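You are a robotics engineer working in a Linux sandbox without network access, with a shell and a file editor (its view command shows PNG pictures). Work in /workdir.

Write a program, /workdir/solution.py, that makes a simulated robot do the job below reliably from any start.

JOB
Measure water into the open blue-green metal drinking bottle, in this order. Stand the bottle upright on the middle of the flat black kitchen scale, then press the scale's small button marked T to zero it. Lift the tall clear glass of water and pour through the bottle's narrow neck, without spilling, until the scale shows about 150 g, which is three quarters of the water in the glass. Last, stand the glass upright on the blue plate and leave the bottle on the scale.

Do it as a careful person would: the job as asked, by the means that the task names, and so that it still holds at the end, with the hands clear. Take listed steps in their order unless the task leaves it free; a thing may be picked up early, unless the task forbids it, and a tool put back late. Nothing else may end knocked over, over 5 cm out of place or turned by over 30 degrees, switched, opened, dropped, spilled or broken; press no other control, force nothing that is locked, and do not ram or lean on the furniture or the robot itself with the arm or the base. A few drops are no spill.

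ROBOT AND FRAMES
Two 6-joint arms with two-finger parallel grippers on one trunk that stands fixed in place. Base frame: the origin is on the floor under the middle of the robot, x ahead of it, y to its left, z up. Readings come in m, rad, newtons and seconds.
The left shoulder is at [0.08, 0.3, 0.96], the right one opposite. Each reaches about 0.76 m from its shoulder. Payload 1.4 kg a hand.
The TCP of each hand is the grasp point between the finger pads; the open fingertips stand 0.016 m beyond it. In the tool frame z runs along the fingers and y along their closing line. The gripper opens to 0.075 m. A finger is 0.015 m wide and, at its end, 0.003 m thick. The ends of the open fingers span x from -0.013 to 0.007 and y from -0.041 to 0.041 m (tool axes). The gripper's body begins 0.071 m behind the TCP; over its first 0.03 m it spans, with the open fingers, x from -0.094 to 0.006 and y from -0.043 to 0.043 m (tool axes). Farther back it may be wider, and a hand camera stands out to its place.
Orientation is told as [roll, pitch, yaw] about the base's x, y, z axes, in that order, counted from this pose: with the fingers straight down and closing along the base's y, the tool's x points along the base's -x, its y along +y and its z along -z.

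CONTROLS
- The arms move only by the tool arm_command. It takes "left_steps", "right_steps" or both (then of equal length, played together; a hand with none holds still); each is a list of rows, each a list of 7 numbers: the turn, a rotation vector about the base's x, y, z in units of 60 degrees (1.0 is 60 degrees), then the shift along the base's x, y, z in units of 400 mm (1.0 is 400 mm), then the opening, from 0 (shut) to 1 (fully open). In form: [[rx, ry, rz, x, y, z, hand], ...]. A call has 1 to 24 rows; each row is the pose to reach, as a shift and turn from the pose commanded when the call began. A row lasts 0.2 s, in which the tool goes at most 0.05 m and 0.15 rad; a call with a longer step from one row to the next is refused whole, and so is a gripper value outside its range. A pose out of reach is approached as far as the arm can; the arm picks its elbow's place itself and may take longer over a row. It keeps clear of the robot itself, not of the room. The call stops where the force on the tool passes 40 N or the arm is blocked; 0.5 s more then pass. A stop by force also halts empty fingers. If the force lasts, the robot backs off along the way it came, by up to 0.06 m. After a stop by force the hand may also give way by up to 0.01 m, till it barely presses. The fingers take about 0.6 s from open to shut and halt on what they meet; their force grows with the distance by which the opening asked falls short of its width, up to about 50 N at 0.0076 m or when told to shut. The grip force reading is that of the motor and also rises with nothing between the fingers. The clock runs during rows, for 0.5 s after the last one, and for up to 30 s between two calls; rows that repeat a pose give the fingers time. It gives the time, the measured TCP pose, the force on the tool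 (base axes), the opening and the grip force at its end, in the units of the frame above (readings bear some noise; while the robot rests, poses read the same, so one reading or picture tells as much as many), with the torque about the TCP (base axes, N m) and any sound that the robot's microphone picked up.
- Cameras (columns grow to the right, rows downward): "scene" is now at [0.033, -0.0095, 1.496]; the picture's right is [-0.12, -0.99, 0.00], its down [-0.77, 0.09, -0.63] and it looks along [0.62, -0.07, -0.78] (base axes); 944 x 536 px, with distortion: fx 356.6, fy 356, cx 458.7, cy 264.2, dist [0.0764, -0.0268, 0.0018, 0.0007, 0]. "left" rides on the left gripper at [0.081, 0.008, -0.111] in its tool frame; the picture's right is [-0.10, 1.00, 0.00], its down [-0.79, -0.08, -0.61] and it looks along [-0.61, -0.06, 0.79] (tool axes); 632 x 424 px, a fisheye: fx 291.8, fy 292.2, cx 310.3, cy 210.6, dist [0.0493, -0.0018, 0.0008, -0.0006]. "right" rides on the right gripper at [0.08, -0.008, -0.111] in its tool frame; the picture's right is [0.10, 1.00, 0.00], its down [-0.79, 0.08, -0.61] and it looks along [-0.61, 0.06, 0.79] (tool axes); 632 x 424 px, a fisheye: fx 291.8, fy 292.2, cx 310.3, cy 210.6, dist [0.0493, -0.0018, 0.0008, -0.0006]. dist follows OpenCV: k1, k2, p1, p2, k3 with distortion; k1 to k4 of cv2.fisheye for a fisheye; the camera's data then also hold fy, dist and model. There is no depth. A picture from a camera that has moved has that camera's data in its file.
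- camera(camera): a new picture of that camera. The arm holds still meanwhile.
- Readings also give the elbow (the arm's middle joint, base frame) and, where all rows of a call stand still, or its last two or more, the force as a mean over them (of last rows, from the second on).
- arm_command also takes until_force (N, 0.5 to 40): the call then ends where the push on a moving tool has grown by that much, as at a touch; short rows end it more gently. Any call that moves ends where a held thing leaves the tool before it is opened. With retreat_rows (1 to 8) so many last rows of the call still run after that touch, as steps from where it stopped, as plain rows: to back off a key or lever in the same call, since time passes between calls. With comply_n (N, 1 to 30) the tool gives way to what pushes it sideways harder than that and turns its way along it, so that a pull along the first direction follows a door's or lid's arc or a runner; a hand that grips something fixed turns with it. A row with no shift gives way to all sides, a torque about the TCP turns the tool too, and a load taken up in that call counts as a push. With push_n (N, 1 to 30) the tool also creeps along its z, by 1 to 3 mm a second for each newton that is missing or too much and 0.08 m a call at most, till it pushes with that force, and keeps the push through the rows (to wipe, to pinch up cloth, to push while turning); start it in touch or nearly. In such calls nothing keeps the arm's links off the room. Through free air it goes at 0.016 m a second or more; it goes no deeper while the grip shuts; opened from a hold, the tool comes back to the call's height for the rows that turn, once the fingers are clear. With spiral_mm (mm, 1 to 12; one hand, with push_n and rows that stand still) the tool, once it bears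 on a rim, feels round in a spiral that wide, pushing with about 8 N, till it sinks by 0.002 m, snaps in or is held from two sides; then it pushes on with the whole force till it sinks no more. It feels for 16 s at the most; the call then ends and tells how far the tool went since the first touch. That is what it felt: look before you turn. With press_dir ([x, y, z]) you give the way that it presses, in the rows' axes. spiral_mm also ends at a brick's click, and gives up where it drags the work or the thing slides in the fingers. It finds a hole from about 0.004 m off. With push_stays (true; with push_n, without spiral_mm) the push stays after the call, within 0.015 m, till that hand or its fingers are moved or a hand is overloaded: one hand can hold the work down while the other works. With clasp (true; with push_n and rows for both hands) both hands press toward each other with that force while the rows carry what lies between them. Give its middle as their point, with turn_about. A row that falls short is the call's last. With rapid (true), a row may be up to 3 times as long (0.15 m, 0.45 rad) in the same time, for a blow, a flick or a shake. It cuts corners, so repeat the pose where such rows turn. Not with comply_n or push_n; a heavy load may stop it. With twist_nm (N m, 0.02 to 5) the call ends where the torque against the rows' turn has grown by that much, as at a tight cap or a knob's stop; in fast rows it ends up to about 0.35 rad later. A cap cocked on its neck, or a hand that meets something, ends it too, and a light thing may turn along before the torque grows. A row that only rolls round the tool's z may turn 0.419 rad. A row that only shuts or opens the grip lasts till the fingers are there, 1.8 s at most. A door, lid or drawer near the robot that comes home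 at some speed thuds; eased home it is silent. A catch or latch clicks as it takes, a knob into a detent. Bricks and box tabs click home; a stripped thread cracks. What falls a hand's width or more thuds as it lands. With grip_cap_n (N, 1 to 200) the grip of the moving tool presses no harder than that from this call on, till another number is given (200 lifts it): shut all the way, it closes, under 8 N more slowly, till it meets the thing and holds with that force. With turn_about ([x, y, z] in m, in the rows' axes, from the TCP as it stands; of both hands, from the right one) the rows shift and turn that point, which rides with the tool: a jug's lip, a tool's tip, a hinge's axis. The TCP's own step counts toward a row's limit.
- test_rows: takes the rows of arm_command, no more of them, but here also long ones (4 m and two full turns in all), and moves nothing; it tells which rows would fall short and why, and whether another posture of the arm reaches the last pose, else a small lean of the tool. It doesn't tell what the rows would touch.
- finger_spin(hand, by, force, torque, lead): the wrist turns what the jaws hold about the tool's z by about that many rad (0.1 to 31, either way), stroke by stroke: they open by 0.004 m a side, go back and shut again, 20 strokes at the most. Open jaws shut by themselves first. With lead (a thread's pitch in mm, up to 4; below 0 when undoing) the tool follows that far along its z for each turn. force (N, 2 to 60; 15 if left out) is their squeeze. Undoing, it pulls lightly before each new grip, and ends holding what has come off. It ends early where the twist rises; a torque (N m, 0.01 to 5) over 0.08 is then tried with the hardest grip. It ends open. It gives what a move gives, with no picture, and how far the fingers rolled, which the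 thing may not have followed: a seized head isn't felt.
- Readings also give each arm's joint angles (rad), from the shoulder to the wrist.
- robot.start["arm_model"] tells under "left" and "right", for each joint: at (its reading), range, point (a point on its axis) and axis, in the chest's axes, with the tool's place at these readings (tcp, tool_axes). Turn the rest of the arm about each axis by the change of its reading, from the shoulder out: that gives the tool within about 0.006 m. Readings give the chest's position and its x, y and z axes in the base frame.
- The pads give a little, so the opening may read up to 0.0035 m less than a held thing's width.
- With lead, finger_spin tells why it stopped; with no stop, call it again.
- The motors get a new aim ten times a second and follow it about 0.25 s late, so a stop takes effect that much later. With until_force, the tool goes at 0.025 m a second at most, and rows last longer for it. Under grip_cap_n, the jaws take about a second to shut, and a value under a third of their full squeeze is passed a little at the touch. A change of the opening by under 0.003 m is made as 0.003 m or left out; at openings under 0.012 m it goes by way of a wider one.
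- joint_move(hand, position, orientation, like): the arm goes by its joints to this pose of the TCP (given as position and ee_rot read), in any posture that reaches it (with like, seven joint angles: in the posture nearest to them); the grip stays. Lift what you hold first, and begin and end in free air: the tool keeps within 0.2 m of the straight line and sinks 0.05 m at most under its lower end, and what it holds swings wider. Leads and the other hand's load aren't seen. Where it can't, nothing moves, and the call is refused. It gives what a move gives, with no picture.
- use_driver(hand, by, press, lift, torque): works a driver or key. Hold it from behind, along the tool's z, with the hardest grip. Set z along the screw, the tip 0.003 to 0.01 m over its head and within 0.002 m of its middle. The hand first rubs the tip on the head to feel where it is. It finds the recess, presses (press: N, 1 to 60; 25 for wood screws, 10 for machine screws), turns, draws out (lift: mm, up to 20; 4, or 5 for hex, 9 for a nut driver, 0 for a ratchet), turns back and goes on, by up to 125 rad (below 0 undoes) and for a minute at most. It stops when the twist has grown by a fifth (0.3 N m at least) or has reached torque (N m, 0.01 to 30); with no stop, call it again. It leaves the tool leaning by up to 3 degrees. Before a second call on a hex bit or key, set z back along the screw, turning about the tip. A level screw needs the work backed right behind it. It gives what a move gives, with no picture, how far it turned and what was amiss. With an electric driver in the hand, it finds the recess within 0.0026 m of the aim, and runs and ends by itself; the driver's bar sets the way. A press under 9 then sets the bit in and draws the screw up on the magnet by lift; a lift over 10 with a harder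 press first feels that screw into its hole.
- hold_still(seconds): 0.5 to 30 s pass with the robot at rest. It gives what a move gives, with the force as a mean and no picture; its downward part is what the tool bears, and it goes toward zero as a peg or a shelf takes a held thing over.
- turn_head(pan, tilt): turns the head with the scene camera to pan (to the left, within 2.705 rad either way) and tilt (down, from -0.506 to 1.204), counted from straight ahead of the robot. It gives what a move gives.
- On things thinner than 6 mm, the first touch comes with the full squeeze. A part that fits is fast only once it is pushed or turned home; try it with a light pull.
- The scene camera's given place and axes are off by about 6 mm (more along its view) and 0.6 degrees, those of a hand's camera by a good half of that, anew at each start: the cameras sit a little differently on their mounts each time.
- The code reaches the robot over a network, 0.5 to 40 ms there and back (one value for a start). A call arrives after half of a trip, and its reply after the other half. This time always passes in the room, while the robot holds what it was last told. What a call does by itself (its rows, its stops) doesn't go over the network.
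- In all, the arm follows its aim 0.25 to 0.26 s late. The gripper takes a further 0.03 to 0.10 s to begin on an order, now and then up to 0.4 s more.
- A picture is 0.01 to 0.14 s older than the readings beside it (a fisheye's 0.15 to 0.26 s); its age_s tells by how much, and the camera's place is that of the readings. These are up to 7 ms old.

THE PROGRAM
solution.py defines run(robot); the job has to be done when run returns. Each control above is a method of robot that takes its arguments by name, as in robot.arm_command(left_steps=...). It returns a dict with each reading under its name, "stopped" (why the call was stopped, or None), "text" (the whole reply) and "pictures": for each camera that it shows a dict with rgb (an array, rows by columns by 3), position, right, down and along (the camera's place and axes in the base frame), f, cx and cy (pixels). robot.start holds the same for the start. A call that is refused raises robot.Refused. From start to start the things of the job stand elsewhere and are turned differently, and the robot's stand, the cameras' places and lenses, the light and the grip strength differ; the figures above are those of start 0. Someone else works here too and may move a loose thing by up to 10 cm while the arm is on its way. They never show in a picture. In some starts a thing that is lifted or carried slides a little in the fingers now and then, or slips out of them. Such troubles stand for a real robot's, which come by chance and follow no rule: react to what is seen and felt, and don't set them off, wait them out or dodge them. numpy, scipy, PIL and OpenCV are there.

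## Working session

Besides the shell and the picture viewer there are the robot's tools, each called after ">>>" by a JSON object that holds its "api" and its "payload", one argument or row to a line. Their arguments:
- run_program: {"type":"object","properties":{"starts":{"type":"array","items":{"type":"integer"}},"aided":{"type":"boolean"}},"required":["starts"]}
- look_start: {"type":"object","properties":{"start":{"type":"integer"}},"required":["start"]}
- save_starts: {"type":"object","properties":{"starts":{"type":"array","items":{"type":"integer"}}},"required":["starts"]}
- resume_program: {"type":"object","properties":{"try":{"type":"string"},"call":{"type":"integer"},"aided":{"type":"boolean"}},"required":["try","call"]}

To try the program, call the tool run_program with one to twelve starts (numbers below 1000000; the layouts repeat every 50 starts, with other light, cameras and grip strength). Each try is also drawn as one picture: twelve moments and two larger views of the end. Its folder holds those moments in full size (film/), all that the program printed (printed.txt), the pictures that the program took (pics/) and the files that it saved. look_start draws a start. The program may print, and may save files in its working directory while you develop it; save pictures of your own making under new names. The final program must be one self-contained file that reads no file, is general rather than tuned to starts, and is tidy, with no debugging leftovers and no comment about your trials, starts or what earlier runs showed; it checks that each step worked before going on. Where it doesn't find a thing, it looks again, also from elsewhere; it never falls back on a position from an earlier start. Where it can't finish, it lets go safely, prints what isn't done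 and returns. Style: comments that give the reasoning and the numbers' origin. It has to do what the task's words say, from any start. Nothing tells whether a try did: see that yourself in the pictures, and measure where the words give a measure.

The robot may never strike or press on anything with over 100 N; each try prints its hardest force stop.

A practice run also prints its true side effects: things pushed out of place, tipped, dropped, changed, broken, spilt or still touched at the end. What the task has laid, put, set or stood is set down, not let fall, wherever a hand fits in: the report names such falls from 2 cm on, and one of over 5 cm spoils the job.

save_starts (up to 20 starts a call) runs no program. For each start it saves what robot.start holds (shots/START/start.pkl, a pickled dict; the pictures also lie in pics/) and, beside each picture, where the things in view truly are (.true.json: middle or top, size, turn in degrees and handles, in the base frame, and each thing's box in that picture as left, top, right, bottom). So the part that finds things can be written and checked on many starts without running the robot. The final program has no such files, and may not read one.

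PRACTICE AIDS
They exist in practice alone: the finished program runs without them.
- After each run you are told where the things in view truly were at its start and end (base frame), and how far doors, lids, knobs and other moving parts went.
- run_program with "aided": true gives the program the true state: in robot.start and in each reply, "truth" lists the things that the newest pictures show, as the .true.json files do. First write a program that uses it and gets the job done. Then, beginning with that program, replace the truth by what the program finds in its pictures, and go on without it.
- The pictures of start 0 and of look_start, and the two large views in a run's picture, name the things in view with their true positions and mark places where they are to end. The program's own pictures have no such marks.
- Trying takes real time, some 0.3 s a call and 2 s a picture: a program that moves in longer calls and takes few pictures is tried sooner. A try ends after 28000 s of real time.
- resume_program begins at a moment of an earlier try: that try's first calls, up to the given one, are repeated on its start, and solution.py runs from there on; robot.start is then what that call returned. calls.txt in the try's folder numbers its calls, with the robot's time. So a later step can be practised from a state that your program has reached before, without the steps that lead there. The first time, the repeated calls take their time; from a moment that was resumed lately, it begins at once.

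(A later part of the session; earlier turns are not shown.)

```bash
cd /workdir && cut -c1-150 runs/020_start32/notes.txt | grep -v "grip \[\]" | sed -n '3,40p'; python3 dev/st.py 20s32 26 130 'drinking bottle' | sed 's/dq.*mm//' | cut -c1-150 | awk '$1>38' | head -60
```

```text
0 c10 survey [[0.93,0.13],[0.85,0.19],[0.85,0.52],[0.99,0.42]] bl[7.9 9.3 0. ] bo[1.5 5.7 0.5] gl[5.9 7.3 0. ]
pick bottle yaw off 0 cost 0.0
1 c12 follow [0.9,0.43] bo[1.4 5.7 0.5]
2 c13 sight [0.97] err[-5.3 6.1 0.8][4.5 -4.6 1. ] bo[1.5 5.7 0.5]
3 c16 follow [0.9,0.46] bo[1.4 5.7 0.5]
4 c17 sight [0.94] err[-4.6 4.9 1.6][4.8 -4.6 1.2] bo[1.5 5.7 0.5]
5 c19 sight [0.92] err[-3.6 5. 2.9][4.8 -4.3 1.5] bo[1.5 5.7 0.5]
6 c21 sight [0.68] err[-3.3 6. 3.2][4.7 -4.7 2.2] bo[1.5 5.7 0.5]
8 c32 follow [0.9,0.34] sc[5.2 8.4 0. ]
14 c43 follow [0.71,0.31] sc[5.3 8.1 0. ]
 sank [6, 5, 5] 
16 c56 survey [[0.8,0.14],[0.98,0.17],[0.97],[0.91,0.41]] bl[8. 9.3 0. ] bo[4.5 7.7 0.5] gl[5.9 7.3 0. ]
pick bottle yaw off 0 cost 4.79
17 c59 follow [0.98] bo[4.6 7.7 0.5]
18 c60 sight [0.95] err[-0.3 2.4 6.3][3.4 -5.2 3. ] bo[4.5 7.7 0.5]
19 c62 follow [0.79,0.37] bo[4.7 7.7 0.5]
20 c63 sight [0.94] err[0.7 2.1 6. ][3.6 -5.3 3.7] bo[4.5 7.7 0.5]
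21 c66 sight [0.88] err[2. 2.3 5.3][3.6 -5.4 4.7] bo[4.5 7.7 0.5]
22 c69 sight [0.82] err[3.2 2.4 4.6][3.5 -5.5 5.4] bo[4.5 7.7 0.5]
 short [  5.   -2.  -14.4] [0.4 1.1 0.2]
 short [ 5.1 -3.1 17.8] [-0.3 -0.4 -0.3]
29 c91 follow [0.72,0.32] sc[5.3 8.2 0. ]
34 c100 follow [0.81,0.35] sc[5.3 7.9 0. ]
 sank [13, 12, 12, 12, 12] 
36 c116 survey [[0.81,0.1],[0.96,0.17],[0.98,0.55],[0.91,0.21]] bl[8. 9.3 0. ] bo[5.5 7.7 0.5] gl[5.9 7.3 0. ]
press [ 0. 35. 90.] 0.66
37 c120 follow [0.35,0.23] sc[4.7 8.4 0. ]
38 c122 sight [0.89,0.65] err[3.9 -2. 9.3][-1. -6.5 -1. ] sc[5.3 8.3 0. ] bo[6.6 8.9 0.5]
39 c124 sight [0.79,0.91] err[6.3 -2.3 8.4][-0.7 -6. -1.7] sc[5.3 8.3 0. ] bo[6.2 8.8 0.5]
 sank [13, 6, 3, 3, 2, 1, 2, 0] click
 short [ -1.   -1.6 -18.5] [ 0.4  2.4 -0.3]
watch 0.0
40 c145 LOST [0.37,0.06] err[6.3 -2.3 8.4][-0.7 -6. -1.7] bo[-128.5 -72.3 74.5]t0.0/98 sc[21.3 7.2 0. ]
Trouble: the left hand does not see the bottle where it should be.
41 c152 survey [[0.86,0.09],[0.96,0.17],[0.26,0.18],[0.91,0.41]] bl[7.8 9.2 0. ] gl[5.9 7.3 0. ]
42 c154 survey [[0.86,0.09],[0.96,0.17],[0.23,0.17],[0.91,0.41]]
43 c156 survey [[0.86,0.09],[0.96,0.17],[0.25,0.19],[0.91,0.41]]
44 c158 survey [[0.86,0.09],[0.96,0.17],[0.25,0.18],[0.91,0.41]]
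39 l w1.2 n12 ask [39 -70 -2] [-1 -1 -5] err [1 -1 0] [0 0 0]  1.8 [675 -7 1054]t2  
41 l w1.2 n8 ask [20 -34 -1] [-1 -1 -3] err [-1 0 -1] [0 0 0]  2.1 [695 -42 1051]t3  
44 l w1.2 n5 ask [10 -4 -14] [0 -1 0] err [0 0 -3] [0 0 0]  1.9 [704 -48 1035]t3  
46 l w1.2 n5 ask [0 0 -4] [0 0 0] err [2 0 -2] [0 0 0]  1.8 [706 -48 1029]t4  
47 l w1.2 n4 ask [-2 0 -4] [0 0 0] err [3 0 3] [-1 -1 0]  0.7 [707 -48 1028]t5  
48 l w1.2 n4 ask [0 0 -4] [0 0 0] err [0 -1 4] [0 0 0]  0.2 [707 -48 1028]t5  
49 l w0.0 n3 ask [0 0 0] [0 0 0] err [0 0 0] [0 0 0]  0.0 [707 -48 1028]t5  
50 l w0.0 n5 ask [0 0 0] [0 0 0] err [0 -1 2] [0 0 0]  0.3 [715 -53 1025]t0  
51 l w0.0 n9 ask [-52 28 12] [0 0 0] err [2 0 -9] [0 1 0]  0.7 [715 -53 1025]t0  
52 l w0.0 n9 ask [-50 26 19] [0 -1 0] err [0 -1 3] [0 0 0]  0.2 [715 -53 1025]t0  
53 l w0.0 n14 ask [-201 223 0] [0 11 31] err [-1 1 8] [0 -1 0]  1.0 [715 -53 1025]t0  
54 l w0.0 n11 ask [-151 166 -7] [0 14 22] err [0 0 -3] [0 0 0]  0.5 [715 -53 1025]t0  
57 l w0.0 n14 ask [196 -227 2] [5 -9 -33] err [-1 2 -2] [0 0 0]  0.7 [715 -53 1025]t0  
58 l w0.0 n10 ask [133 -145 4] [-6 -9 -23] err [0 1 3] [0 -1 0]  0.6 [715 -53 1025]t0  
61 l w0.0 n7 ask [36 -19 -15] [-1 -1 0] err [0 0 1] [0 0 0]  0.4 [715 -53 1025]t0  
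64 l w0.0 n7 ask [34 -19 -9] [0 0 0] err [-1 -1 3] [0 0 0]  0.6 [715 -53 1025]t0  
65 l w0.0 n3 ask [1 1 -3] [0 0 0] err [0 0 -2] [0 0 0]  0.5 [715 -53 1025]t0  
67 l w0.0 n6 ask [30 -17 -5] [0 0 -1] err [1 -1 3] [0 0 0]  0.7 [715 -53 1025]t0  
68 l w0.0 n3 ask [-1 1 -3] [0 0 0] err [0 0 -1] [0 0 0]  0.4 [715 -53 1025]t0  
70 l w0.0 n4 ask [8 -5 0] [0 0 -1] err [0 -2 0] [0 0 0]  0.3 [715 -53 1025]t0  
71 l w0.0 n6 ask [27 -12 -6] [0 0 0] err [-4 3 5] [0 0 0]  0.4 [716 -54 1026]t0  OOR
72 l w0.0 n4 ask [4 -3 -5] [0 0 0] err [-3 2 -2] [0 0 0]  0.3 [716 -54 1025]t0  OOR
73 l w0.0 n3 ask [3 -2 2] [0 0 0] err [-3 -1 -3] [0 0 0]  0.4 [716 -54 1026]t0  OOR
74 l w0.0 n3 ask [3 1 3] [0 0 0] err [-2 1 -18] [1 1 0]  1.5 [716 -54 1025]t0  OOR
75 l w0.0 n5 ask [2 -1 18] [0 -1 0] err [-3 2 -12] [0 1 0]  1.0 [716 -54 1026]t0  OOR
76 l w0.0 n5 ask [3 -2 12] [0 -1 0] err [-5 2 14] [-1 -1 0]  1.2 [716 -54 1026]t0  OOR
77 l w0.0 n5 ask [0 0 0] [0 0 0] err [0 0 2] [0 0 0]  0.3 [717 -52 1026]t1  
78 l w1.2 n5 ask [0 0 0] [0 0 0] err [0 0 0] [0 0 0]  2.0 [718 -52 1026]t1  
79 l w1.2 n7 ask [0 0 30] [0 0 0] err [0 0 -29] [0 0 0]  1.7 [718 -52 1026]t1  OOR
81 l w1.2 n7 ask [0 0 29] [0 0 0] err [0 0 -29] [0 0 0]  1.8 [718 -52 1026]t1  OOR
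83 l w1.2 n7 ask [0 0 29] [0 0 0] err [-1 0 -29] [0 0 0]  1.9 [717 -52 1026]t1  OOR
85 l w1.2 n7 ask [1 0 29] [0 0 0] err [-2 1 -28] [0 1 0]  2.6 [715 -50 1026]t2  OOR
87 l w1.2 n7 ask [2 -1 28] [0 -1 0] err [-4 3 -27] [1 1 0]  3.4 [713 -49 1027]t2  OOR
89 l w1.2 n7 ask [4 -3 27] [-1 -1 0] err [-5 3 -18] [0 0 0]  2.6 [714 -47 1026]t0  OOR
92 l w1.2 n6 ask [-1 1 18] [0 0 0] err [0 1 -17] [1 1 0]  3.1 [711 -46 1026]t1  OOR
94 l w1.2 n6 ask [0 -1 17] [0 -1 0] err [-3 2 -5] [0 0 0]  2.5 [709 -45 1038]t0  OOR
96 l w1.2 n6 ask [-19 2 5] [0 0 -1] err [-4 3 21] [-1 -1 0]  0.6 [685 -39 1064]t2  
98 l w1.2 n6 ask [4 -3 -21] [0 1 0] err [0 0 -1] [0 0 0]  0.1 [688 -41 1042]t1  
101 l w1.2 n5 ask [9 -5 -14] [0 0 0] err [0 2 0] [0 0 0]  0.3 [696 -45 1028]t0  
103 l w1.2 n4 ask [0 -2 -4] [0 0 0] err [1 -1 2] [0 -1 0]  1.0 [698 -47 1026]t1  
104 l w1.2 n4 ask [-1 1 -4] [0 1 0] err [0 -1 4] [0 -1 0]  2.0 [698 -47 1026]t1  
105 l w1.2 n4 ask [0 0 -4] [0 0 0] err [0 -1 4] [0 0 0]  2.7 [698 -47 1026]t1  
106 l w1.2 n4 ask [0 0 -4] [0 0 0] err [1 1 4] [0 -1 0]  3.6 [698 -47 1026]t1  
107 l w1.2 n4 ask [0 0 -4] [0 0 0] err [0 -1 3] [0 0 0]  4.1 [699 -47 1026]t1  
108 l w0.0 n6 ask [0 0 0] [0 0 0] err [0 1 2] [0 0 0]  0.1 [698 -47 1026]t1  
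109 l w0.0 n5 ask [0 0 0] [0 0 0] err [0 0 0] [0 0 0]  0.1 [699 -47 1025]t0  
110 l w0.0 n9 ask [-52 28 12] [0 0 0] err [-2 0 16] [-1 -1 0]  1.5 [699 -47 1025]t0  
111 l w0.0 n9 ask [-52 29 -4] [1 1 0] err [0 0 3] [0 0 0]  0.4 [699 -47 1025]t0  
112 l w0.0 n14 ask [-199 224 -14] [0 13 31] err [-1 2 4] [0 0 0]  0.5 [699 -47 1025]t0  
113 l w0.0 n11 ask [-142 159 -14] [1 15 21] err [-1 -2 -2] [0 0 0]  0.2 [699 -47 1025]t0  
114 l w0.0 n5 ask [0 5 2] [8 4 -1] err [0 0 -3] [0 0 0]  0.8 [699 -47 1025]t0  
117 l w0.0 n14 ask [111 -178 -26] [35 0 -38] err [1 3 -1] [0 0 0]  0.3 [699 -47 1025]t0  
118 l w0.0 n14 ask [117 -189 -26] [28 3 -43] err [1 0 6] [0 -1 0]  0.8 [699 -47 1025]t0  
119 l w0.0 n9 ask [55 -91 -19] [9 -3 -25] err [-2 -2 -1] [0 0 0]  0.4 [699 -47 1025]t0  
121 l w0.0 n8 ask [42 -28 -14] [-2 -3 0] err [0 0 2] [0 0 0]  0.2 [699 -47 1025]t0  
123 l w0.0 n7 ask [13 -9 -27] [2 4 7] err [0 0 2] [0 0 0]  0.3 [699 -47 1025]t0  
125 l w0.0 n5 ask [-3 -1 -18] [1 0 1] err [1 -1 -1] [0 0 0]  0.1 [699 -47 1025]t0  
126 l w0.0 n3 ask [0 1 -4] [0 0 0] err [0 0 1] [0 0 0]  0.0 [699 -47 1025]t0  
127 l w0.0 n3 ask [0 0 -4] [0 0 0] err [-1 2 -3] [0 0 0]  0.2 [699 -47 1025]t0  
128 l w0.0 n3 ask [1 -2 -4] [0 0 0] err [-1 0 1] [0 0 0]  0.1 [699 -47 1025]t0  
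```

```bash
cd /workdir && ls && wc -l src/*.py && cat src/d_arm.py
```

```text
build.py
dev
pics
runs
shots
solution.py
src
src_011
src_014
start0
tab.py
tab2.py
  262 src/a_vision.py
  213 src/b_things.py
   50 src/c_display.py
  226 src/d_arm.py
  385 src/f_job.py
   69 src/z_dev.py
 1205 total
# ---------------------------------------------------------------- the arms

# Balls (x, y, z, radius in the tool frame) round the camera, its bracket, the gripper and the wrist.
HAND = np.array([(0.088, 0, -0.117, 0.024), (0.04, 0, -0.12, 0.025), (-0.044, 0, -0.115, 0.045),
                 (-0.044, 0, -0.18, 0.04), (-0.08, 0.03, -0.085, 0.018), (-0.08, -0.03, -0.085, 0.018),
                 (-0.01, 0.035, -0.08, 0.018), (-0.01, -0.035, -0.08, 0.018)])
FREE, CAREFUL = 0.2, 0.08  # top speeds in m/s; turns go at three times as many rad/s
# Measured for each joint, the third being a dummy: N m for each rad that it gives, and rad that it trails.
STIFFNESS = np.array([80, 80, 80, 80, 10, 10, 10])
FRICTION = np.array([0.004, 0.007, 0, 0.007, 0.006, 0.005, 0.005])


def crowding(tool, things):
    """A cost that rises as the hand comes within 2 cm of the worktop or of the things."""
    balls = tool.point(HAND[:, :3])
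    gaps = [balls[:, 2] - COUNTER]
    for thing in things:
        offset = balls - thing.p
        gaps.append(np.hypot(np.maximum(np.hypot(*offset[:, :2].T) - thing.radius, 0),
                             np.maximum(offset[:, 2] - thing.height, 0)))
    return float((np.maximum(1 - (np.array(gaps) - HAND[:, 3]).min(1) / 0.02, 0) ** 2).sum())


class Arm:
    """One arm, its camera, and what it holds."""

    def __init__(self, robot, side):
        self.robot, self.side, self.sign = robot, side, 1 if side == 'left' else -1
        self.readings = robot.start
        self.shoulder = np.array([0.06, 0.3 * self.sign, 0.96])  # where the first joint's axis is level with the second
        self.jaws = 1.0
        self.parked = False
        self.error = np.zeros(6)  # true less read pose, as shift and turn in the arm's upright plane
        self.mount = None  # the camera's pose in the tool frame
        self.load, self.hold, self.width = None, None, 0  # the held thing, its pose in the tool frame, the opening
        self.aim, self.borne = None, 0  # the commanded pose, and the weight that it allows for
        self.owed = np.zeros(7)  # rad by which each joint's command was let back for the rest

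    def reading(self, name):
        return np.array(self.readings[f'{self.side}_{name}'])

    def read_pose(self):
        return Pose(self.reading('position'),
                    Rotation.from_euler('xyz', self.reading('ee_rot')).as_matrix() @ np.diag([-1, 1, -1]))

    def plane(self):
        return turn(self.reading('joint angles')[0] * UP)

    def pose(self):
        return self.read_pose().nudged(np.r_[self.plane() @ self.error[:3], self.plane() @ self.error[3:]])

    def learn(self, true):
        self.error = (true.beyond(self.read_pose()).reshape(2, 3) @ self.plane()).ravel()

    def toward(self, point):
        return bearing(point - self.shoulder)

    def strain(self, tool):
        """A cost that rises as the arm nears its limits and soars where a pose is out of reach.

        Lengths and limits are those of the arm model: shoulder, elbow and first wrist joint bend in
        one upright plane, and that plane holds the wrist's centre.
        """
        upper, fore, link = 0.264, 0.252, 0.074
        plane = turn(self.toward(tool.p) * UP)
        tool = Pose(tool.p - plane @ self.error[:3], turn(-plane @ self.error[3:]) @ tool.R)  # as the motors see it
        wrist = tool.point([-0.044, 0, -0.167]) - self.shoulder
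        ahead = heading(bearing(wrist))
        slope = np.arctan2(tool.R[2, 2], tool.R[:, 2] @ ahead)
        x, z = wrist @ ahead - 0.02 - link * np.cos(slope), wrist[2] - link * np.sin(slope)
        span = np.hypot(x, z)
        elbow = np.arccos(np.clip((span ** 2 + fore ** 2 - upper ** 2) / (2 * span * fore), -1, 1))
        bend = (np.arctan2(z, x) - elbow - slope) / DEG
        nearness = [(span - 0.49) / 0.02, (0.13 - span) / 0.04, (0.11 - wrist @ ahead) / 0.05,
                    (bend - 85) / 17, (-57 - bend) / 17]  # each is 1 at a limit
        return float((np.maximum(nearness, 0) ** 2).sum())

    def jacobian(self, angles):
        """The tool's shift and turn for each rad of each joint."""
        model = self.robot.start['arm_model'][self.side]
        link, joints = Pose(), []
        for point, axis, angle in zip(np.array(model['point']), np.array(model['axis']), angles - model['at']):
            joints.append((link.point(point), link.R @ axis))
            link = link * Pose(point - turn(angle * axis) @ point, turn(angle * axis))
        return np.array([np.r_[np.cross(axis, link.point(model['tcp']) - point), axis] for point, axis in joints]).T

    def leads(self, move, weight):
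        """How far the command has to lead the tool at the end of a move: while it drives, and then at rest.

        A full glass pulls the stretched arm some 5 cm under its command. Friction holds a joint anywhere
        between 0.6 and 1.2 times its reckoned sag, and at the upper end the robot takes the arm for blocked.
        So the command comes back to the middle for the rest, and owes that much to the next lift.
        """
        now = self.reading('joint angles')
        then = now + np.clip(np.linalg.pinv(self.jacobian(now), 0.003) @ move, -0.5, 0.5)
        old, sag = (force * self.jacobian(q)[2] / STIFFNESS for q, force in ((now, self.borne), (then, weight)))
        jacobian, up = self.jacobian(then + sag / 2), np.sign(sag)
        inverse, sagged = np.linalg.pinv(jacobian, 0.003), self.jacobian(now + old / 2) @ old
        if not self.aim:
            self.aim = self.read_pose().nudged(0.8 * sagged)
        lead = bool(weight) * (self.aim.beyond(self.read_pose()) + 0.88 * (jacobian @ sag - sagged))
        way = np.tanh(inverse @ move / 0.004)
        lifts = np.maximum(way * up, 0)
        paid = lifts * self.owed
        self.owed = np.clip(up * (inverse @ lead - 0.85 * sag) + paid, 0, 0.6 * np.abs(sag))
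        lead += jacobian @ (up * (paid - self.owed))
        return lead + jacobian @ (way * FRICTION + lifts * (0.25 * sag + up * self.owed)), lead

    def step(self, shift=np.zeros(3), spin=np.zeros(3), speed=CAREFUL, rest=1):
        """Move the tool by this much, easing in and out, and see that the load is still there."""
        move, weight = np.r_[shift, spin], self.load.weight if self.load else 0
        goal = self.read_pose().nudged(move)
        drive, final = (goal.nudged(lead).beyond(self.aim) for lead in self.leads(move, weight))
        seconds = np.pi / 2 * max(size(drive[:3]), size(drive[3:]) / 3) / speed
        rest += bool(weight)  # loaded joints creep up to their aim
        count = int(np.clip(np.ceil(seconds / 0.2), 1, 23 - rest))
        shares = list((1 - np.cos(np.pi * np.arange(1, count + 1) / count)) / 2) + [1] * rest
        rows = [[*map(float, np.r_[row[3:] / (60 * DEG), row[:3] / 0.4]), self.jaws]
                for row in [share * drive for share in shares] + [final]]
        before = self.read_pose()  #DBG
        self.readings = self.robot.arm_command(**{self.side + '_steps': rows})
        STEPS.append((len(CALLS) - 1, self.side, weight, np.r_[shift, spin], self.read_pose().beyond(before), self.aim.nudged(final).beyond(self.read_pose()), self.owed))  #DBG
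        reset = self.readings['stopped'] or 'out of reach' in self.readings['text']  # the robot chose its own aim
        self.aim = self.aim.nudged(final) if weight and not reset else None
        self.parked, self.borne = False, weight
        if self.load and self.reading('opening') < self.width - 0.004:
            name, self.load, self.aim, self.borne = self.load.name, None, None, 0
            raise Trouble(f'the {name} slipped out of the fingers')
        if self.load:
            self.load.become(self.pose() * self.hold)
        if self.readings['stopped']:
            raise Trouble(self.readings['stopped'])

    def check_grip(self):
        """Follow the load where it has slid in the fingers."""
        view = self.look()
        self.hold = self.hold * Pose(self.load.slide(view) * UP)
        self.load.become(self.pose() * self.hold)
        note('grip', view, [self.load], [], self, True)  #DBG

    def miss(self, target):
        """The shift and turn that bring the load to the target, or the tool if there is no load."""
        pose, target = self.pose(), target * self.hold.inverse() if self.load else target
        return target.p - pose.p, unturn(target.R @ pose.R.T)

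    def go(self, target, within=0.01, speed=CAREFUL, stride=0.08):
        """Go to the target in strides, asking again for what is still missing. Tells whether that got there."""
        tries = 0
        while tries < 6:
            shift, spin = self.miss(target)
            if size(shift) < within and size(spin) < max(5 * within, 0.8 * DEG):
                return True
            share = min(1, stride / max(size(shift), size(spin) / 3))
            tries += 1 if share == 1 else 0.3
            self.step(share * shift, share * spin, speed)
            if self.load:
                self.check_grip()
        print(' short', self.miss(target)[0] * 1000, self.miss(target)[1] / DEG)  #DBG
        return False

    def travel(self, target, within=0.015):
        return self.go(target, within, FREE, 0.3)

    def sink(self, target, patience):
        """Go down over the target till something clicks or bears the hand.

        The force reading is mostly friction, so touch is told by the tool no longer following. Friction
        can also hold it for a step or two, so a halt well above the target has to last twice as long.
        """
        pace, halted = 0.004, 0
        self.dbg = []  #DBG
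        for _ in range(30):
            (shift, spin), before = self.miss(target), self.pose().p[2]
            steer = not halted and shift[2] < -pace  # what may be in touch is not to be dragged
            self.step(steer * shift * [1, 1, 0] - pace * UP, steer * spin)
            halted = halted + 1 if before - self.pose().p[2] < pace / 3 else 0
            gap = -self.miss(target)[0][2]
            self.dbg.append(round(gap * 1000))  #DBG
            if self.readings.get('heard') == 'click' or halted >= patience * (1 if gap < 2 * pace else 2):
                print(' sank', self.dbg, self.readings.get('heard', ''))  #DBG
                return
        raise Trouble('the hand met nothing on its way down')

    def grip(self, jaws):
        self.jaws = jaws
        self.step(rest=3)

    def park(self):
        """Beside the shoulder, short of the worktop and out of the head camera's view."""
        self.travel(Pose(self.shoulder * [1, 1, 0] + [0.19, 0.1 * self.sign, COUNTER + 0.17],
                         attitude(0.45 * self.sign, 25 * DEG)), 0.03)
        self.parked = True

    def back_off(self):
        """Draw the fingers straight back, clear of what stands between them, as far as the arm allows."""
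        pose = self.pose()
        ways = [pose.shifted(back * (0.2 * UP - heading(bearing(pose.R[:, 2])))) for back in (0.12, 0.09, 0.06)]
        self.go(next((way for way in ways if self.strain(way) < 1), ways[-1]), 0.012, stride=0.06)

    def calibrate(self):
        """The camera sits a few millimetres off its stated place; the fingers in its picture tell how."""
        picture = self.robot.camera(camera=self.side)['pictures'][self.side]
        stated = self.read_pose().inverse() * camera_pose(picture)
        fingers, trials = Fingers(self.reading('opening')), []
        for offset in grid(0.003, 0.003, 0.003):
            for depth in (-0.005, 0, 0.005):
                view = View(picture, Pose(offset + depth * UP), stated) if not trials else copy.copy(trials[0][1])
                view.become(Pose(offset + depth * UP))
                trials.append((fit([(view, fingers)], {view: [0.004] * 3 + [0.005] * 3}, (6, 4, 3, 2))[0], view))
        share, view = max(trials, key=lambda trial: trial[0])
        self.mount = view.lens if share > 0.6 else stated
        print(self.side, 'mount', round(share, 2), view.p * 1000, unturn(view.R) / DEG)  #DBG
        return share > 0.6

    def look(self):
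        """A picture from the hand at rest, with the gripper and its load masked out."""
        time.sleep(0.25)  # a picture is up to that much older than the readings
        view = View(self.robot.camera(camera=self.side)['pictures'][self.side], self.pose(), self.mount)
        for finger in Fingers(self.reading('opening')).hulls():
            view.hide(view.point(finger))
        view.hide(view.point([(x, y, z) for x, z in ((0.008, -0.045), (-0.03, -0.1)) for y in (-0.06, 0, 0.06)]))
        if self.load:
            view.hide(self.load.point(np.concatenate([circle(self.load.radius + 0.002, share * self.load.height, 16)[0]
                                                      for share in (0.1, 0.4, 0.7, 1)])))
        return view
```

```bash
cd /workdir && cat src/f_job.py
```

```text
# ---------------------------------------------------------------- the job

GRAMS = 150
HEAD_POSES = ((0, 0.8), (0.35, 0.9), (-0.35, 0.9), (0, 0.6), (0, 1.05))
WORKTOP = np.array([0.6, 0, COUNTER]), (0.32, 0.55)  # middle and half sizes of what the arms can reach
PITCH = 8 * DEG  # nearly level for reach, yet steep enough to keep the hand's camera off the worktop
CLEARANCE = 0.03  # under what is carried: more than the arm's error and sag, and little to fall
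FLOW = 9.3 / DEG  # grams that leave the glass for each rad of tilt, between 65 and 85 degrees


class Job:
    def __init__(self, robot):
        self.robot = robot
        self.left, self.right = Arm(robot, 'left'), Arm(robot, 'right')
        self.things = [kind(np.full(3, np.nan)) for kind in (Scale, Plate, Bottle, Glass)]
        self.scale, self.plate, self.bottle, self.glass = self.things
        self.bases = {self.bottle: self.scale, self.glass: self.plate}
        self.head_mount = None
        self.home = None  # where the load was taken from
        self.zeroed, self.grams = False, 0
        self.extra_height = 0  # of the lip over the mouth

    # ------------------------------------------------------------ seeing

    def scene(self):
        return View(self.robot.camera(camera='scene')['pictures']['scene'], None, self.head_mount or Pose())

    def survey(self):
        """Find all four things afresh, if need be with the head turned other ways."""
        missing = list(self.things)
        for pan, tilt in HEAD_POSES:
            self.robot.turn_head(pan=pan, tilt=tilt)
            view, seen = self.scene(), []
            for thing in list(missing):
                base = self.bases.get(thing)
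                on_base = base and base not in missing and thing.locate(view, base.point(base.seat), (0.07, 0.07))
                if on_base or thing.locate(view, *WORKTOP):
                    missing.remove(thing)
                    seen.append(thing)
            if seen and not self.head_mount:  # the things' known sizes correct the camera's stated height and tilt
                stated = view.lens
                slack = {thing: [0.05, 0.05] + thing.slack[2:] for thing in seen}
                fit([(view, thing) for thing in seen], {view: [0.006] * 3 + [0.01] * 3, **slack}, (4, 3, 2, 2))
                self.head_mount = stated.inverse() * view.lens
            note('survey', view, seen, [t.dbg for t in self.things])  #DBG
            if not missing:
                break
        if (pan, tilt) != HEAD_POSES[0]:
            self.robot.turn_head(pan=HEAD_POSES[0][0], tilt=HEAD_POSES[0][1])
        for thing in missing:
            thing.p = np.full(3, np.nan)
        if missing:
            raise Trouble(f'the {missing[0].name} is not to be seen standing')

    def follow(self, thing):
        """See with the head whether a thing is still 'there', was 'moved' (it is then followed) or is 'hidden'."""
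        view = self.scene()
        share, twin = thing.search(view, thing.p, (0.13, 0.13))
        note('follow', view, [twin], thing.dbg)  #DBG
        if size(twin.p - thing.p) < 0.012 and share > 0.3:  # a hand may cover half of it
            return 'there'
        if share < thing.least:
            return 'hidden'
        thing.become(twin)
        return 'moved'

    def expect(self, thing):
        if self.follow(thing) == 'moved':
            raise Trouble(f'the {thing.name} was moved')

    def sight(self, arm, thing, others, span):
        """Learn from the hand's camera where the hand is beside a thing; the others steady the fit.

        span is how many pixels the picture may be off, and so also how far the last estimate is trusted.
        """
        view, others = arm.look(), copy.deepcopy(others)
        view.aim([thing], span)
        slack = {view: [min(0.012, 0.0004 * span)] * 3 + [min(0.03, 0.001 * span)] * 3,
                 **{other: 0.3 * np.array(other.slack) for other in others}}
        shares = fit([(view, each) for each in [thing] + others], slack, (12, 10, 7, 5, 3, 2, 2)[2 * (span < 20):])
        if shares[0] < thing.least:  #DBG
            note('LOST', view, [thing] + others, shares, arm)  #DBG
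        if shares[0] < thing.least:
            raise Trouble(f'the {arm.side} hand does not see the {thing.name} where it should be')
        arm.learn(view)
        note('sight', view, [thing] + others, shares, arm)  #DBG

    def weigh(self):
        """The grams on the display, as the left hand sees them."""
        for _ in range(3):
            view = self.left.look()
            grams = read_display(view, self.scale)
            note('weigh', view, [self.scale], [-1 if grams is None else grams], self.right if self.right.load else None, True)  #DBG
            if grams is not None:
                return grams
        raise Trouble('the display cannot be read')

    # ------------------------------------------------------------ taking and setting down

    def pick(self, arm, thing):
        """Take a standing thing from the side and lift it clear."""
        def stand_off(yaw, back):
            return Pose(thing.p + (thing.grip_height + 0.2 * back) * UP - back * heading(yaw), attitude(yaw, PITCH))

        def cost(yaw):
            poses = [stand_off(yaw, back) for back in (0, 0.06, 0.12)]
            return abs(yaw - straight) + sum(arm.strain(pose) + crowding(pose, others) for pose in poses)

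        others = [other for other in self.things if other is not thing]
        straight = arm.toward(thing.p)
        yaw = min(straight + np.arange(-75, 76, 15) * DEG, key=cost)
        print('pick', thing.name, 'yaw off', round((yaw - straight) / DEG), 'cost', round(cost(yaw), 2))  #DBG
        # The first halt is far enough off to spare a thing that was meanwhile moved toward the hand.
        arm.jaws = 1.0
        arm.travel(stand_off(yaw, 0.16 if arm.strain(stand_off(yaw, 0.16)) < 1 else 0.12))
        self.expect(thing)
        landmarks = [self.bottle] if thing is self.glass else []
        self.sight(arm, thing, landmarks, 60)
        for back, span in ((0.115, 24), (0.075, 16), (0.04, 12)):
            arm.go(stand_off(yaw, back), 0.003)
            if back > 0.1:
                self.expect(thing)
            self.sight(arm, thing, landmarks, span)
        arm.go(stand_off(yaw, 0.03), 0.002)
        arm.go(stand_off(yaw, 0), 0.002)
        arm.grip(0.0)
        if abs(arm.reading('opening') - 2 * thing.radius) > 0.005:
            raise Trouble(f'the fingers missed the {thing.name}')
        # The pads centre it between them.
        self.home = Pose(thing.p, turn(yaw * UP))
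        hold = arm.pose().inverse() * self.home
        axis = unit(hold.R[:, 2] * [1, 0, 1])
        arm.hold = Pose(hold.p * [1, 0, 1], np.array([np.cross(Y, axis), Y, axis]).T)
        arm.load, arm.width = thing, arm.reading('opening')
        arm.step()  # takes up the weight
        arm.go(self.home.shifted(CLEARANCE * UP), 0.008)

    def let_go(self, arm, place):
        """Lower the load till it stands at the place, hand its weight over, and only then open."""
        arm.sink(place, 2)
        arm.load = None
        arm.step()
        arm.grip(1.0)

    def place(self, thing):
        """Where a thing is to stand: on its base's middle, or just short of it where the right arm's reach ends."""
        base = self.bases[thing]
        seat = base.point(base.seat)
        # Reaching high over the bottle takes some 5 cm of the range.
        reach, most = (0.69, 0.018) if thing is self.bottle else (0.73, 0.032)
        short = np.clip(size((seat - self.right.shoulder)[:2]) - reach, 0, most)
        return seat - short * heading(self.right.toward(seat))

    def stand(self, arm):
        """Stand the load on its base."""
        thing, base = arm.load, self.bases[arm.load]
        self.follow(base)
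        for _ in range(3):
            yaw = arm.toward(self.place(thing))
            place = Pose(self.place(thing), turn(yaw * UP))
            over = place.shifted(CLEARANCE * UP - 0.01 * heading(yaw))  # the arm reaches less far up there
            if thing.p[2] < over.p[2] - 0.008:  # rise before crossing the base's edge
                arm.go(Pose(thing.p * [1, 1, 0] + over.p[2] * UP, turn(bearing(thing.R[:, 0]) * UP)), 0.008)
            arm.go(over, 0.006)
            if self.follow(base) == 'there':
                arm.go(place.shifted(0.015 * UP), 0.005)
                if size(arm.miss(place)[0][:2]) > 0.015:
                    raise Trouble(f'the {base.name} is out of reach')
                return self.let_go(arm, place)
        raise Trouble(f'the {base.name} is not to be seen under the hand')

    def clear(self):
        """Put back what a hand still holds and take both hands out of the way."""
        for arm in (self.right, self.left):
            if arm.load:
                with contextlib.suppress(Trouble):
                    arm.go(self.home.shifted(CLEARANCE * UP), 0.006)
                    self.let_go(arm, self.home)
            if arm.load:  # the way back is barred: stand it where it is
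                with contextlib.suppress(Trouble):
                    self.let_go(arm, Pose(arm.load.p * [1, 1, 0] + COUNTER * UP, self.home.R))
            if not arm.parked and not arm.load:
                with contextlib.suppress(Trouble):
                    if arm.jaws < 1:
                        arm.grip(1.0)
                    arm.back_off()
                    arm.park()

    # ------------------------------------------------------------ the scale

    def press_button(self):
        """Press T with the tips of the shut left fingers."""
        arm, tip = self.left, np.array([0.002, 0, 0.016])
        button = self.scale.point(self.scale.button)

        def over(R, height):
            return Pose(button + height * UP - R @ tip, R)

        def cost(choice):
            yaw, down, roll = choice
            R = attitude(straight + yaw, down, roll)
            return (abs(yaw) + abs(down - 55 * DEG) + 0.2 * abs(roll) + 2 * arm.strain(over(R, 0.05))
                    + 2 * crowding(over(R, 0), [self.bottle, self.glass]))

        straight = arm.toward(button)
        yaw, down, roll = choice = min(itertools.product(np.array([-20, 0, 20]) * DEG, np.arange(25, 66, 5) * DEG,
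                                                         np.arange(-90, 91, 45) * DEG), key=cost)
        print('press', np.array(choice) / DEG, round(cost(choice), 2))  #DBG
        R, back = attitude(straight + yaw, down, roll), -heading(straight + yaw)
        arm.jaws = 0.0
        arm.travel(over(R, 0.07).shifted(0.07 * back))
        self.expect(self.scale)
        for height, behind, span in ((0.055, 0.02, 60), (0.035, 0, 24)):  # lower down, the glossy deck mirrors the wall
            arm.go(over(R, height).shifted(behind * back), 0.003)
            self.sight(arm, self.scale, [self.bottle], span)
        arm.go(over(R, 0.018), 0.003)
        arm.sink(over(R, 0), 5)
        arm.go(over(R, 0.04).shifted(0.01 * back))
        arm.travel(over(R, 0.09).shifted(0.08 * back), 0.02)

    def watch(self):
        """Hold the left camera where it reads the display, with the fingers well under the pouring hand."""
        arm = self.left
        line = arm.toward(self.bottle.p)
        lens = self.bottle.p * [1, 1, 0] + (COUNTER + 0.19) * UP - 0.265 * heading(line + 8 * DEG)
        # Rolled on its side, the camera's wide angle runs upright and it looks 37 degrees left of the fingers.
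        R = attitude(line - 30 * DEG, 18 * DEG, -90 * DEG)
        target = Pose(lens - R @ arm.mount.p, R)
        print('watch', round(arm.strain(target), 2))  #DBG
        arm.jaws = 0.0
        arm.travel(target, 0.01)
        self.sight(arm, self.bottle, [self.scale], 60)

    def zero(self):
        self.press_button()
        self.watch()
        if self.weigh() > 1:
            raise Trouble('the scale did not go to zero')
        self.zeroed = True

    # ------------------------------------------------------------ pouring

    def slid(self):
        """How far the glass hangs lower in the fingers than it was taken."""
        return self.right.hold.inverse().p[2] - self.glass.grip_height

    def pour_pose(self, yaw, spin, tilt):
        """The glass's pose at a tilt to the left. Its lip comes over the mouth by 56 degrees, before water runs.

        The hand is swung round the glass's axis by spin: one way lifts the lower finger's root off the
        bottle, the other gains reach. The lip's height keeps that finger about 8 mm off the neck. The lip
        stops short of the mouth's middle by about what the stream is thrown forward.
        """
        R = turn(yaw * UP) @ turn(-tilt * X) @ turn(spin * UP)
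        far, late = ramp(tilt, 56 * DEG, 25 * DEG), ramp(tilt, 57 * DEG, 82 * DEG)
        early_height, late_height = (np.interp(spin / DEG, (-15, 0, 25), row) for row in ((0.043, 0.029, 0.023),
                                                                                          (0.027, 0.019, 0.016)))
        height = (1 - late) * early_height + late * late_height + 0.5 * max(self.slid(), 0) + self.extra_height
        lip = (self.bottle.point((self.bottle.height + height) * UP) - 0.08 * far * heading(yaw)
               - (0.004 + 0.002 * late + 0.085 * far) * heading(yaw + 90 * DEG))
        return Pose(lip - R @ (self.glass.radius * heading(90 * DEG - spin) + self.glass.height * UP), R)

    def pour(self):
        """Bring the glass to the bottle, pour, and set it upright again beside the bottle."""
        arm = self.right

        def cost(choice):
            tools = [self.pour_pose(straight + choice[0], choice[1], tilt * DEG) * arm.hold.inverse() for tilt in (57, 82)]
            return abs(choice[0]) + 2 * (25 * DEG - choice[1]) + sum(map(arm.strain, tools))

        def approach(tilt, within, span):
            arm.go(pose(tilt * DEG), within)
            if self.slid() > 0.015:  # the rim would be too near the fingers to keep them off the bottle
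                raise Trouble('the glass slid in the fingers')
            self.sight(arm, self.bottle, [self.scale], span)

        self.expect(self.bottle)
        straight = arm.toward(self.bottle.p)
        swing, spin = choice = min(itertools.product(np.arange(-10, 21, 5) * DEG, np.arange(-15, 26, 5) * DEG), key=cost)
        print('pour', np.array(choice) / DEG, round(cost(choice), 2))  #DBG
        pose = functools.partial(self.pour_pose, straight + swing, spin)
        arm.go(Pose(pose(0).p * [1, 1, 0] + (COUNTER + CLEARANCE) * UP, pose(0).R))
        full, before = self.glass.shape[0], self.grams
        # Water runs once its level surface reaches the lip.
        onset = np.arctan((self.glass.height - full) / self.glass.bore) if not before else 64 * DEG + before / FLOW
        try:
            for tilt, span in ((0, 60), (25, 24), (45, 16)):
                approach(tilt, 0.006, span)
            for _ in range(4):
                approach(57, 0.003, 12)
                if size(arm.miss(pose(57 * DEG))[0]) < 0.004:
                    break
            else:
                raise Trouble('the lip does not come to rest over the mouth')
            self.tip(pose, onset)
        finally:
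            for tilt in (55, 30, 0):
                if arm.load and self.glass.tilt > tilt * DEG:
                    arm.go(pose(tilt * DEG), 0.012, stride=0.15)
        self.account(self.weigh())  # with the glass away, nothing but the water weighs
        self.extra_height += 0.004  # if that is too little, the glass may have weighed on the bottle

    def account(self, grams):
        """Book a reading: what the bottle has gained, the glass has lost."""
        self.glass.shape[0] -= (grams - self.grams) * 1e-6 / (np.pi * self.glass.bore ** 2)
        self.grams = grams

    def tip(self, pose, onset):
        """Tilt on in small steps till the display shows the amount."""
        arm, tilt, before = self.right, 57 * DEG, self.grams
        while self.grams < GRAMS - 3:
            if tilt < onset - 3 * DEG:
                tilt += 3 * DEG
            else:
                tilt += min(2 * DEG, 0.9 * (GRAMS - self.grams) / FLOW)
            if tilt > 90 * DEG or (tilt - onset) * FLOW > self.grams - before + 80:
                raise Trouble('the scale does not show the water that should have run')
            arm.step(*arm.miss(pose(tilt)))
            print(f' tilt {tilt / DEG:.1f}/{self.glass.tilt / DEG:.1f} miss{arm.miss(pose(tilt))[0] * 1000}', end=' ')  #DBG
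            arm.check_grip()
            self.account(self.weigh())
            # Stream and display lag by some 30 g, so the last third is poured step by step with a wait.
            if self.grams > GRAMS - 60 and tilt > onset - 3 * DEG:
                with contextlib.suppress(Trouble):  # the hand's shadow may hide the bottle's edges
                    self.sight(arm, self.bottle, [self.scale], 6)
                for _ in range(6):
                    time.sleep(0.3)
                    last = self.grams
                    self.account(self.weigh())
                    if self.grams - last < 3:
                        break

    # ------------------------------------------------------------ the steps in their order

    def prepare(self):
        """Take both hands up and back, where they neither hide nor threaten anything."""
        for arm in (self.left, self.right):
            if not arm.mount:
                pose = arm.pose()
                arm.travel(Pose([0.25, pose.p[1], COUNTER + 0.12], pose.R), 0.04)
                arm.park()
                arm.calibrate()

    def placed(self, thing):
        return size(thing.p - self.place(thing)) < (0.015 if thing is self.bottle else 0.025)

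    def undone(self):
        steps = (('stand the bottle on the scale', self.placed(self.bottle)),
                 ('zero the scale', self.zeroed),
                 (f'pour {GRAMS} g', self.grams >= GRAMS - 5),
                 ('stand the glass on the blue plate', self.placed(self.glass)))
        return [step for step, done in steps if not done]

    def work(self):
        """Do the next steps, up to where a hand has set something down."""
        if not self.placed(self.bottle):
            self.pick(self.left, self.bottle)
            return self.stand(self.left)
        if not self.zeroed:
            self.zero()
        elif self.grams < GRAMS - 5:
            self.watch()
            self.grams = self.weigh()
        self.pick(self.right, self.glass)
        for _ in range(3):
            if self.grams < GRAMS - 5:
                self.pour()
        self.stand(self.right)


def run(robot):
    job = Job(robot)
    for _ in range(12):
        try:
            job.prepare()
            job.survey()
            if not job.undone():
                return print(f'Done: the scale shows {job.grams} g.')
            job.work()
        except (Trouble, robot.Refused) as trouble:
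            print(f'Trouble: {trouble}.')
            TROUBLES.append(1)  #DBG
        job.clear()
        if len(TROUBLES) >= MAX_TROUBLES: break  #DBG
    print('Not done:', ', '.join(job.undone()))
```

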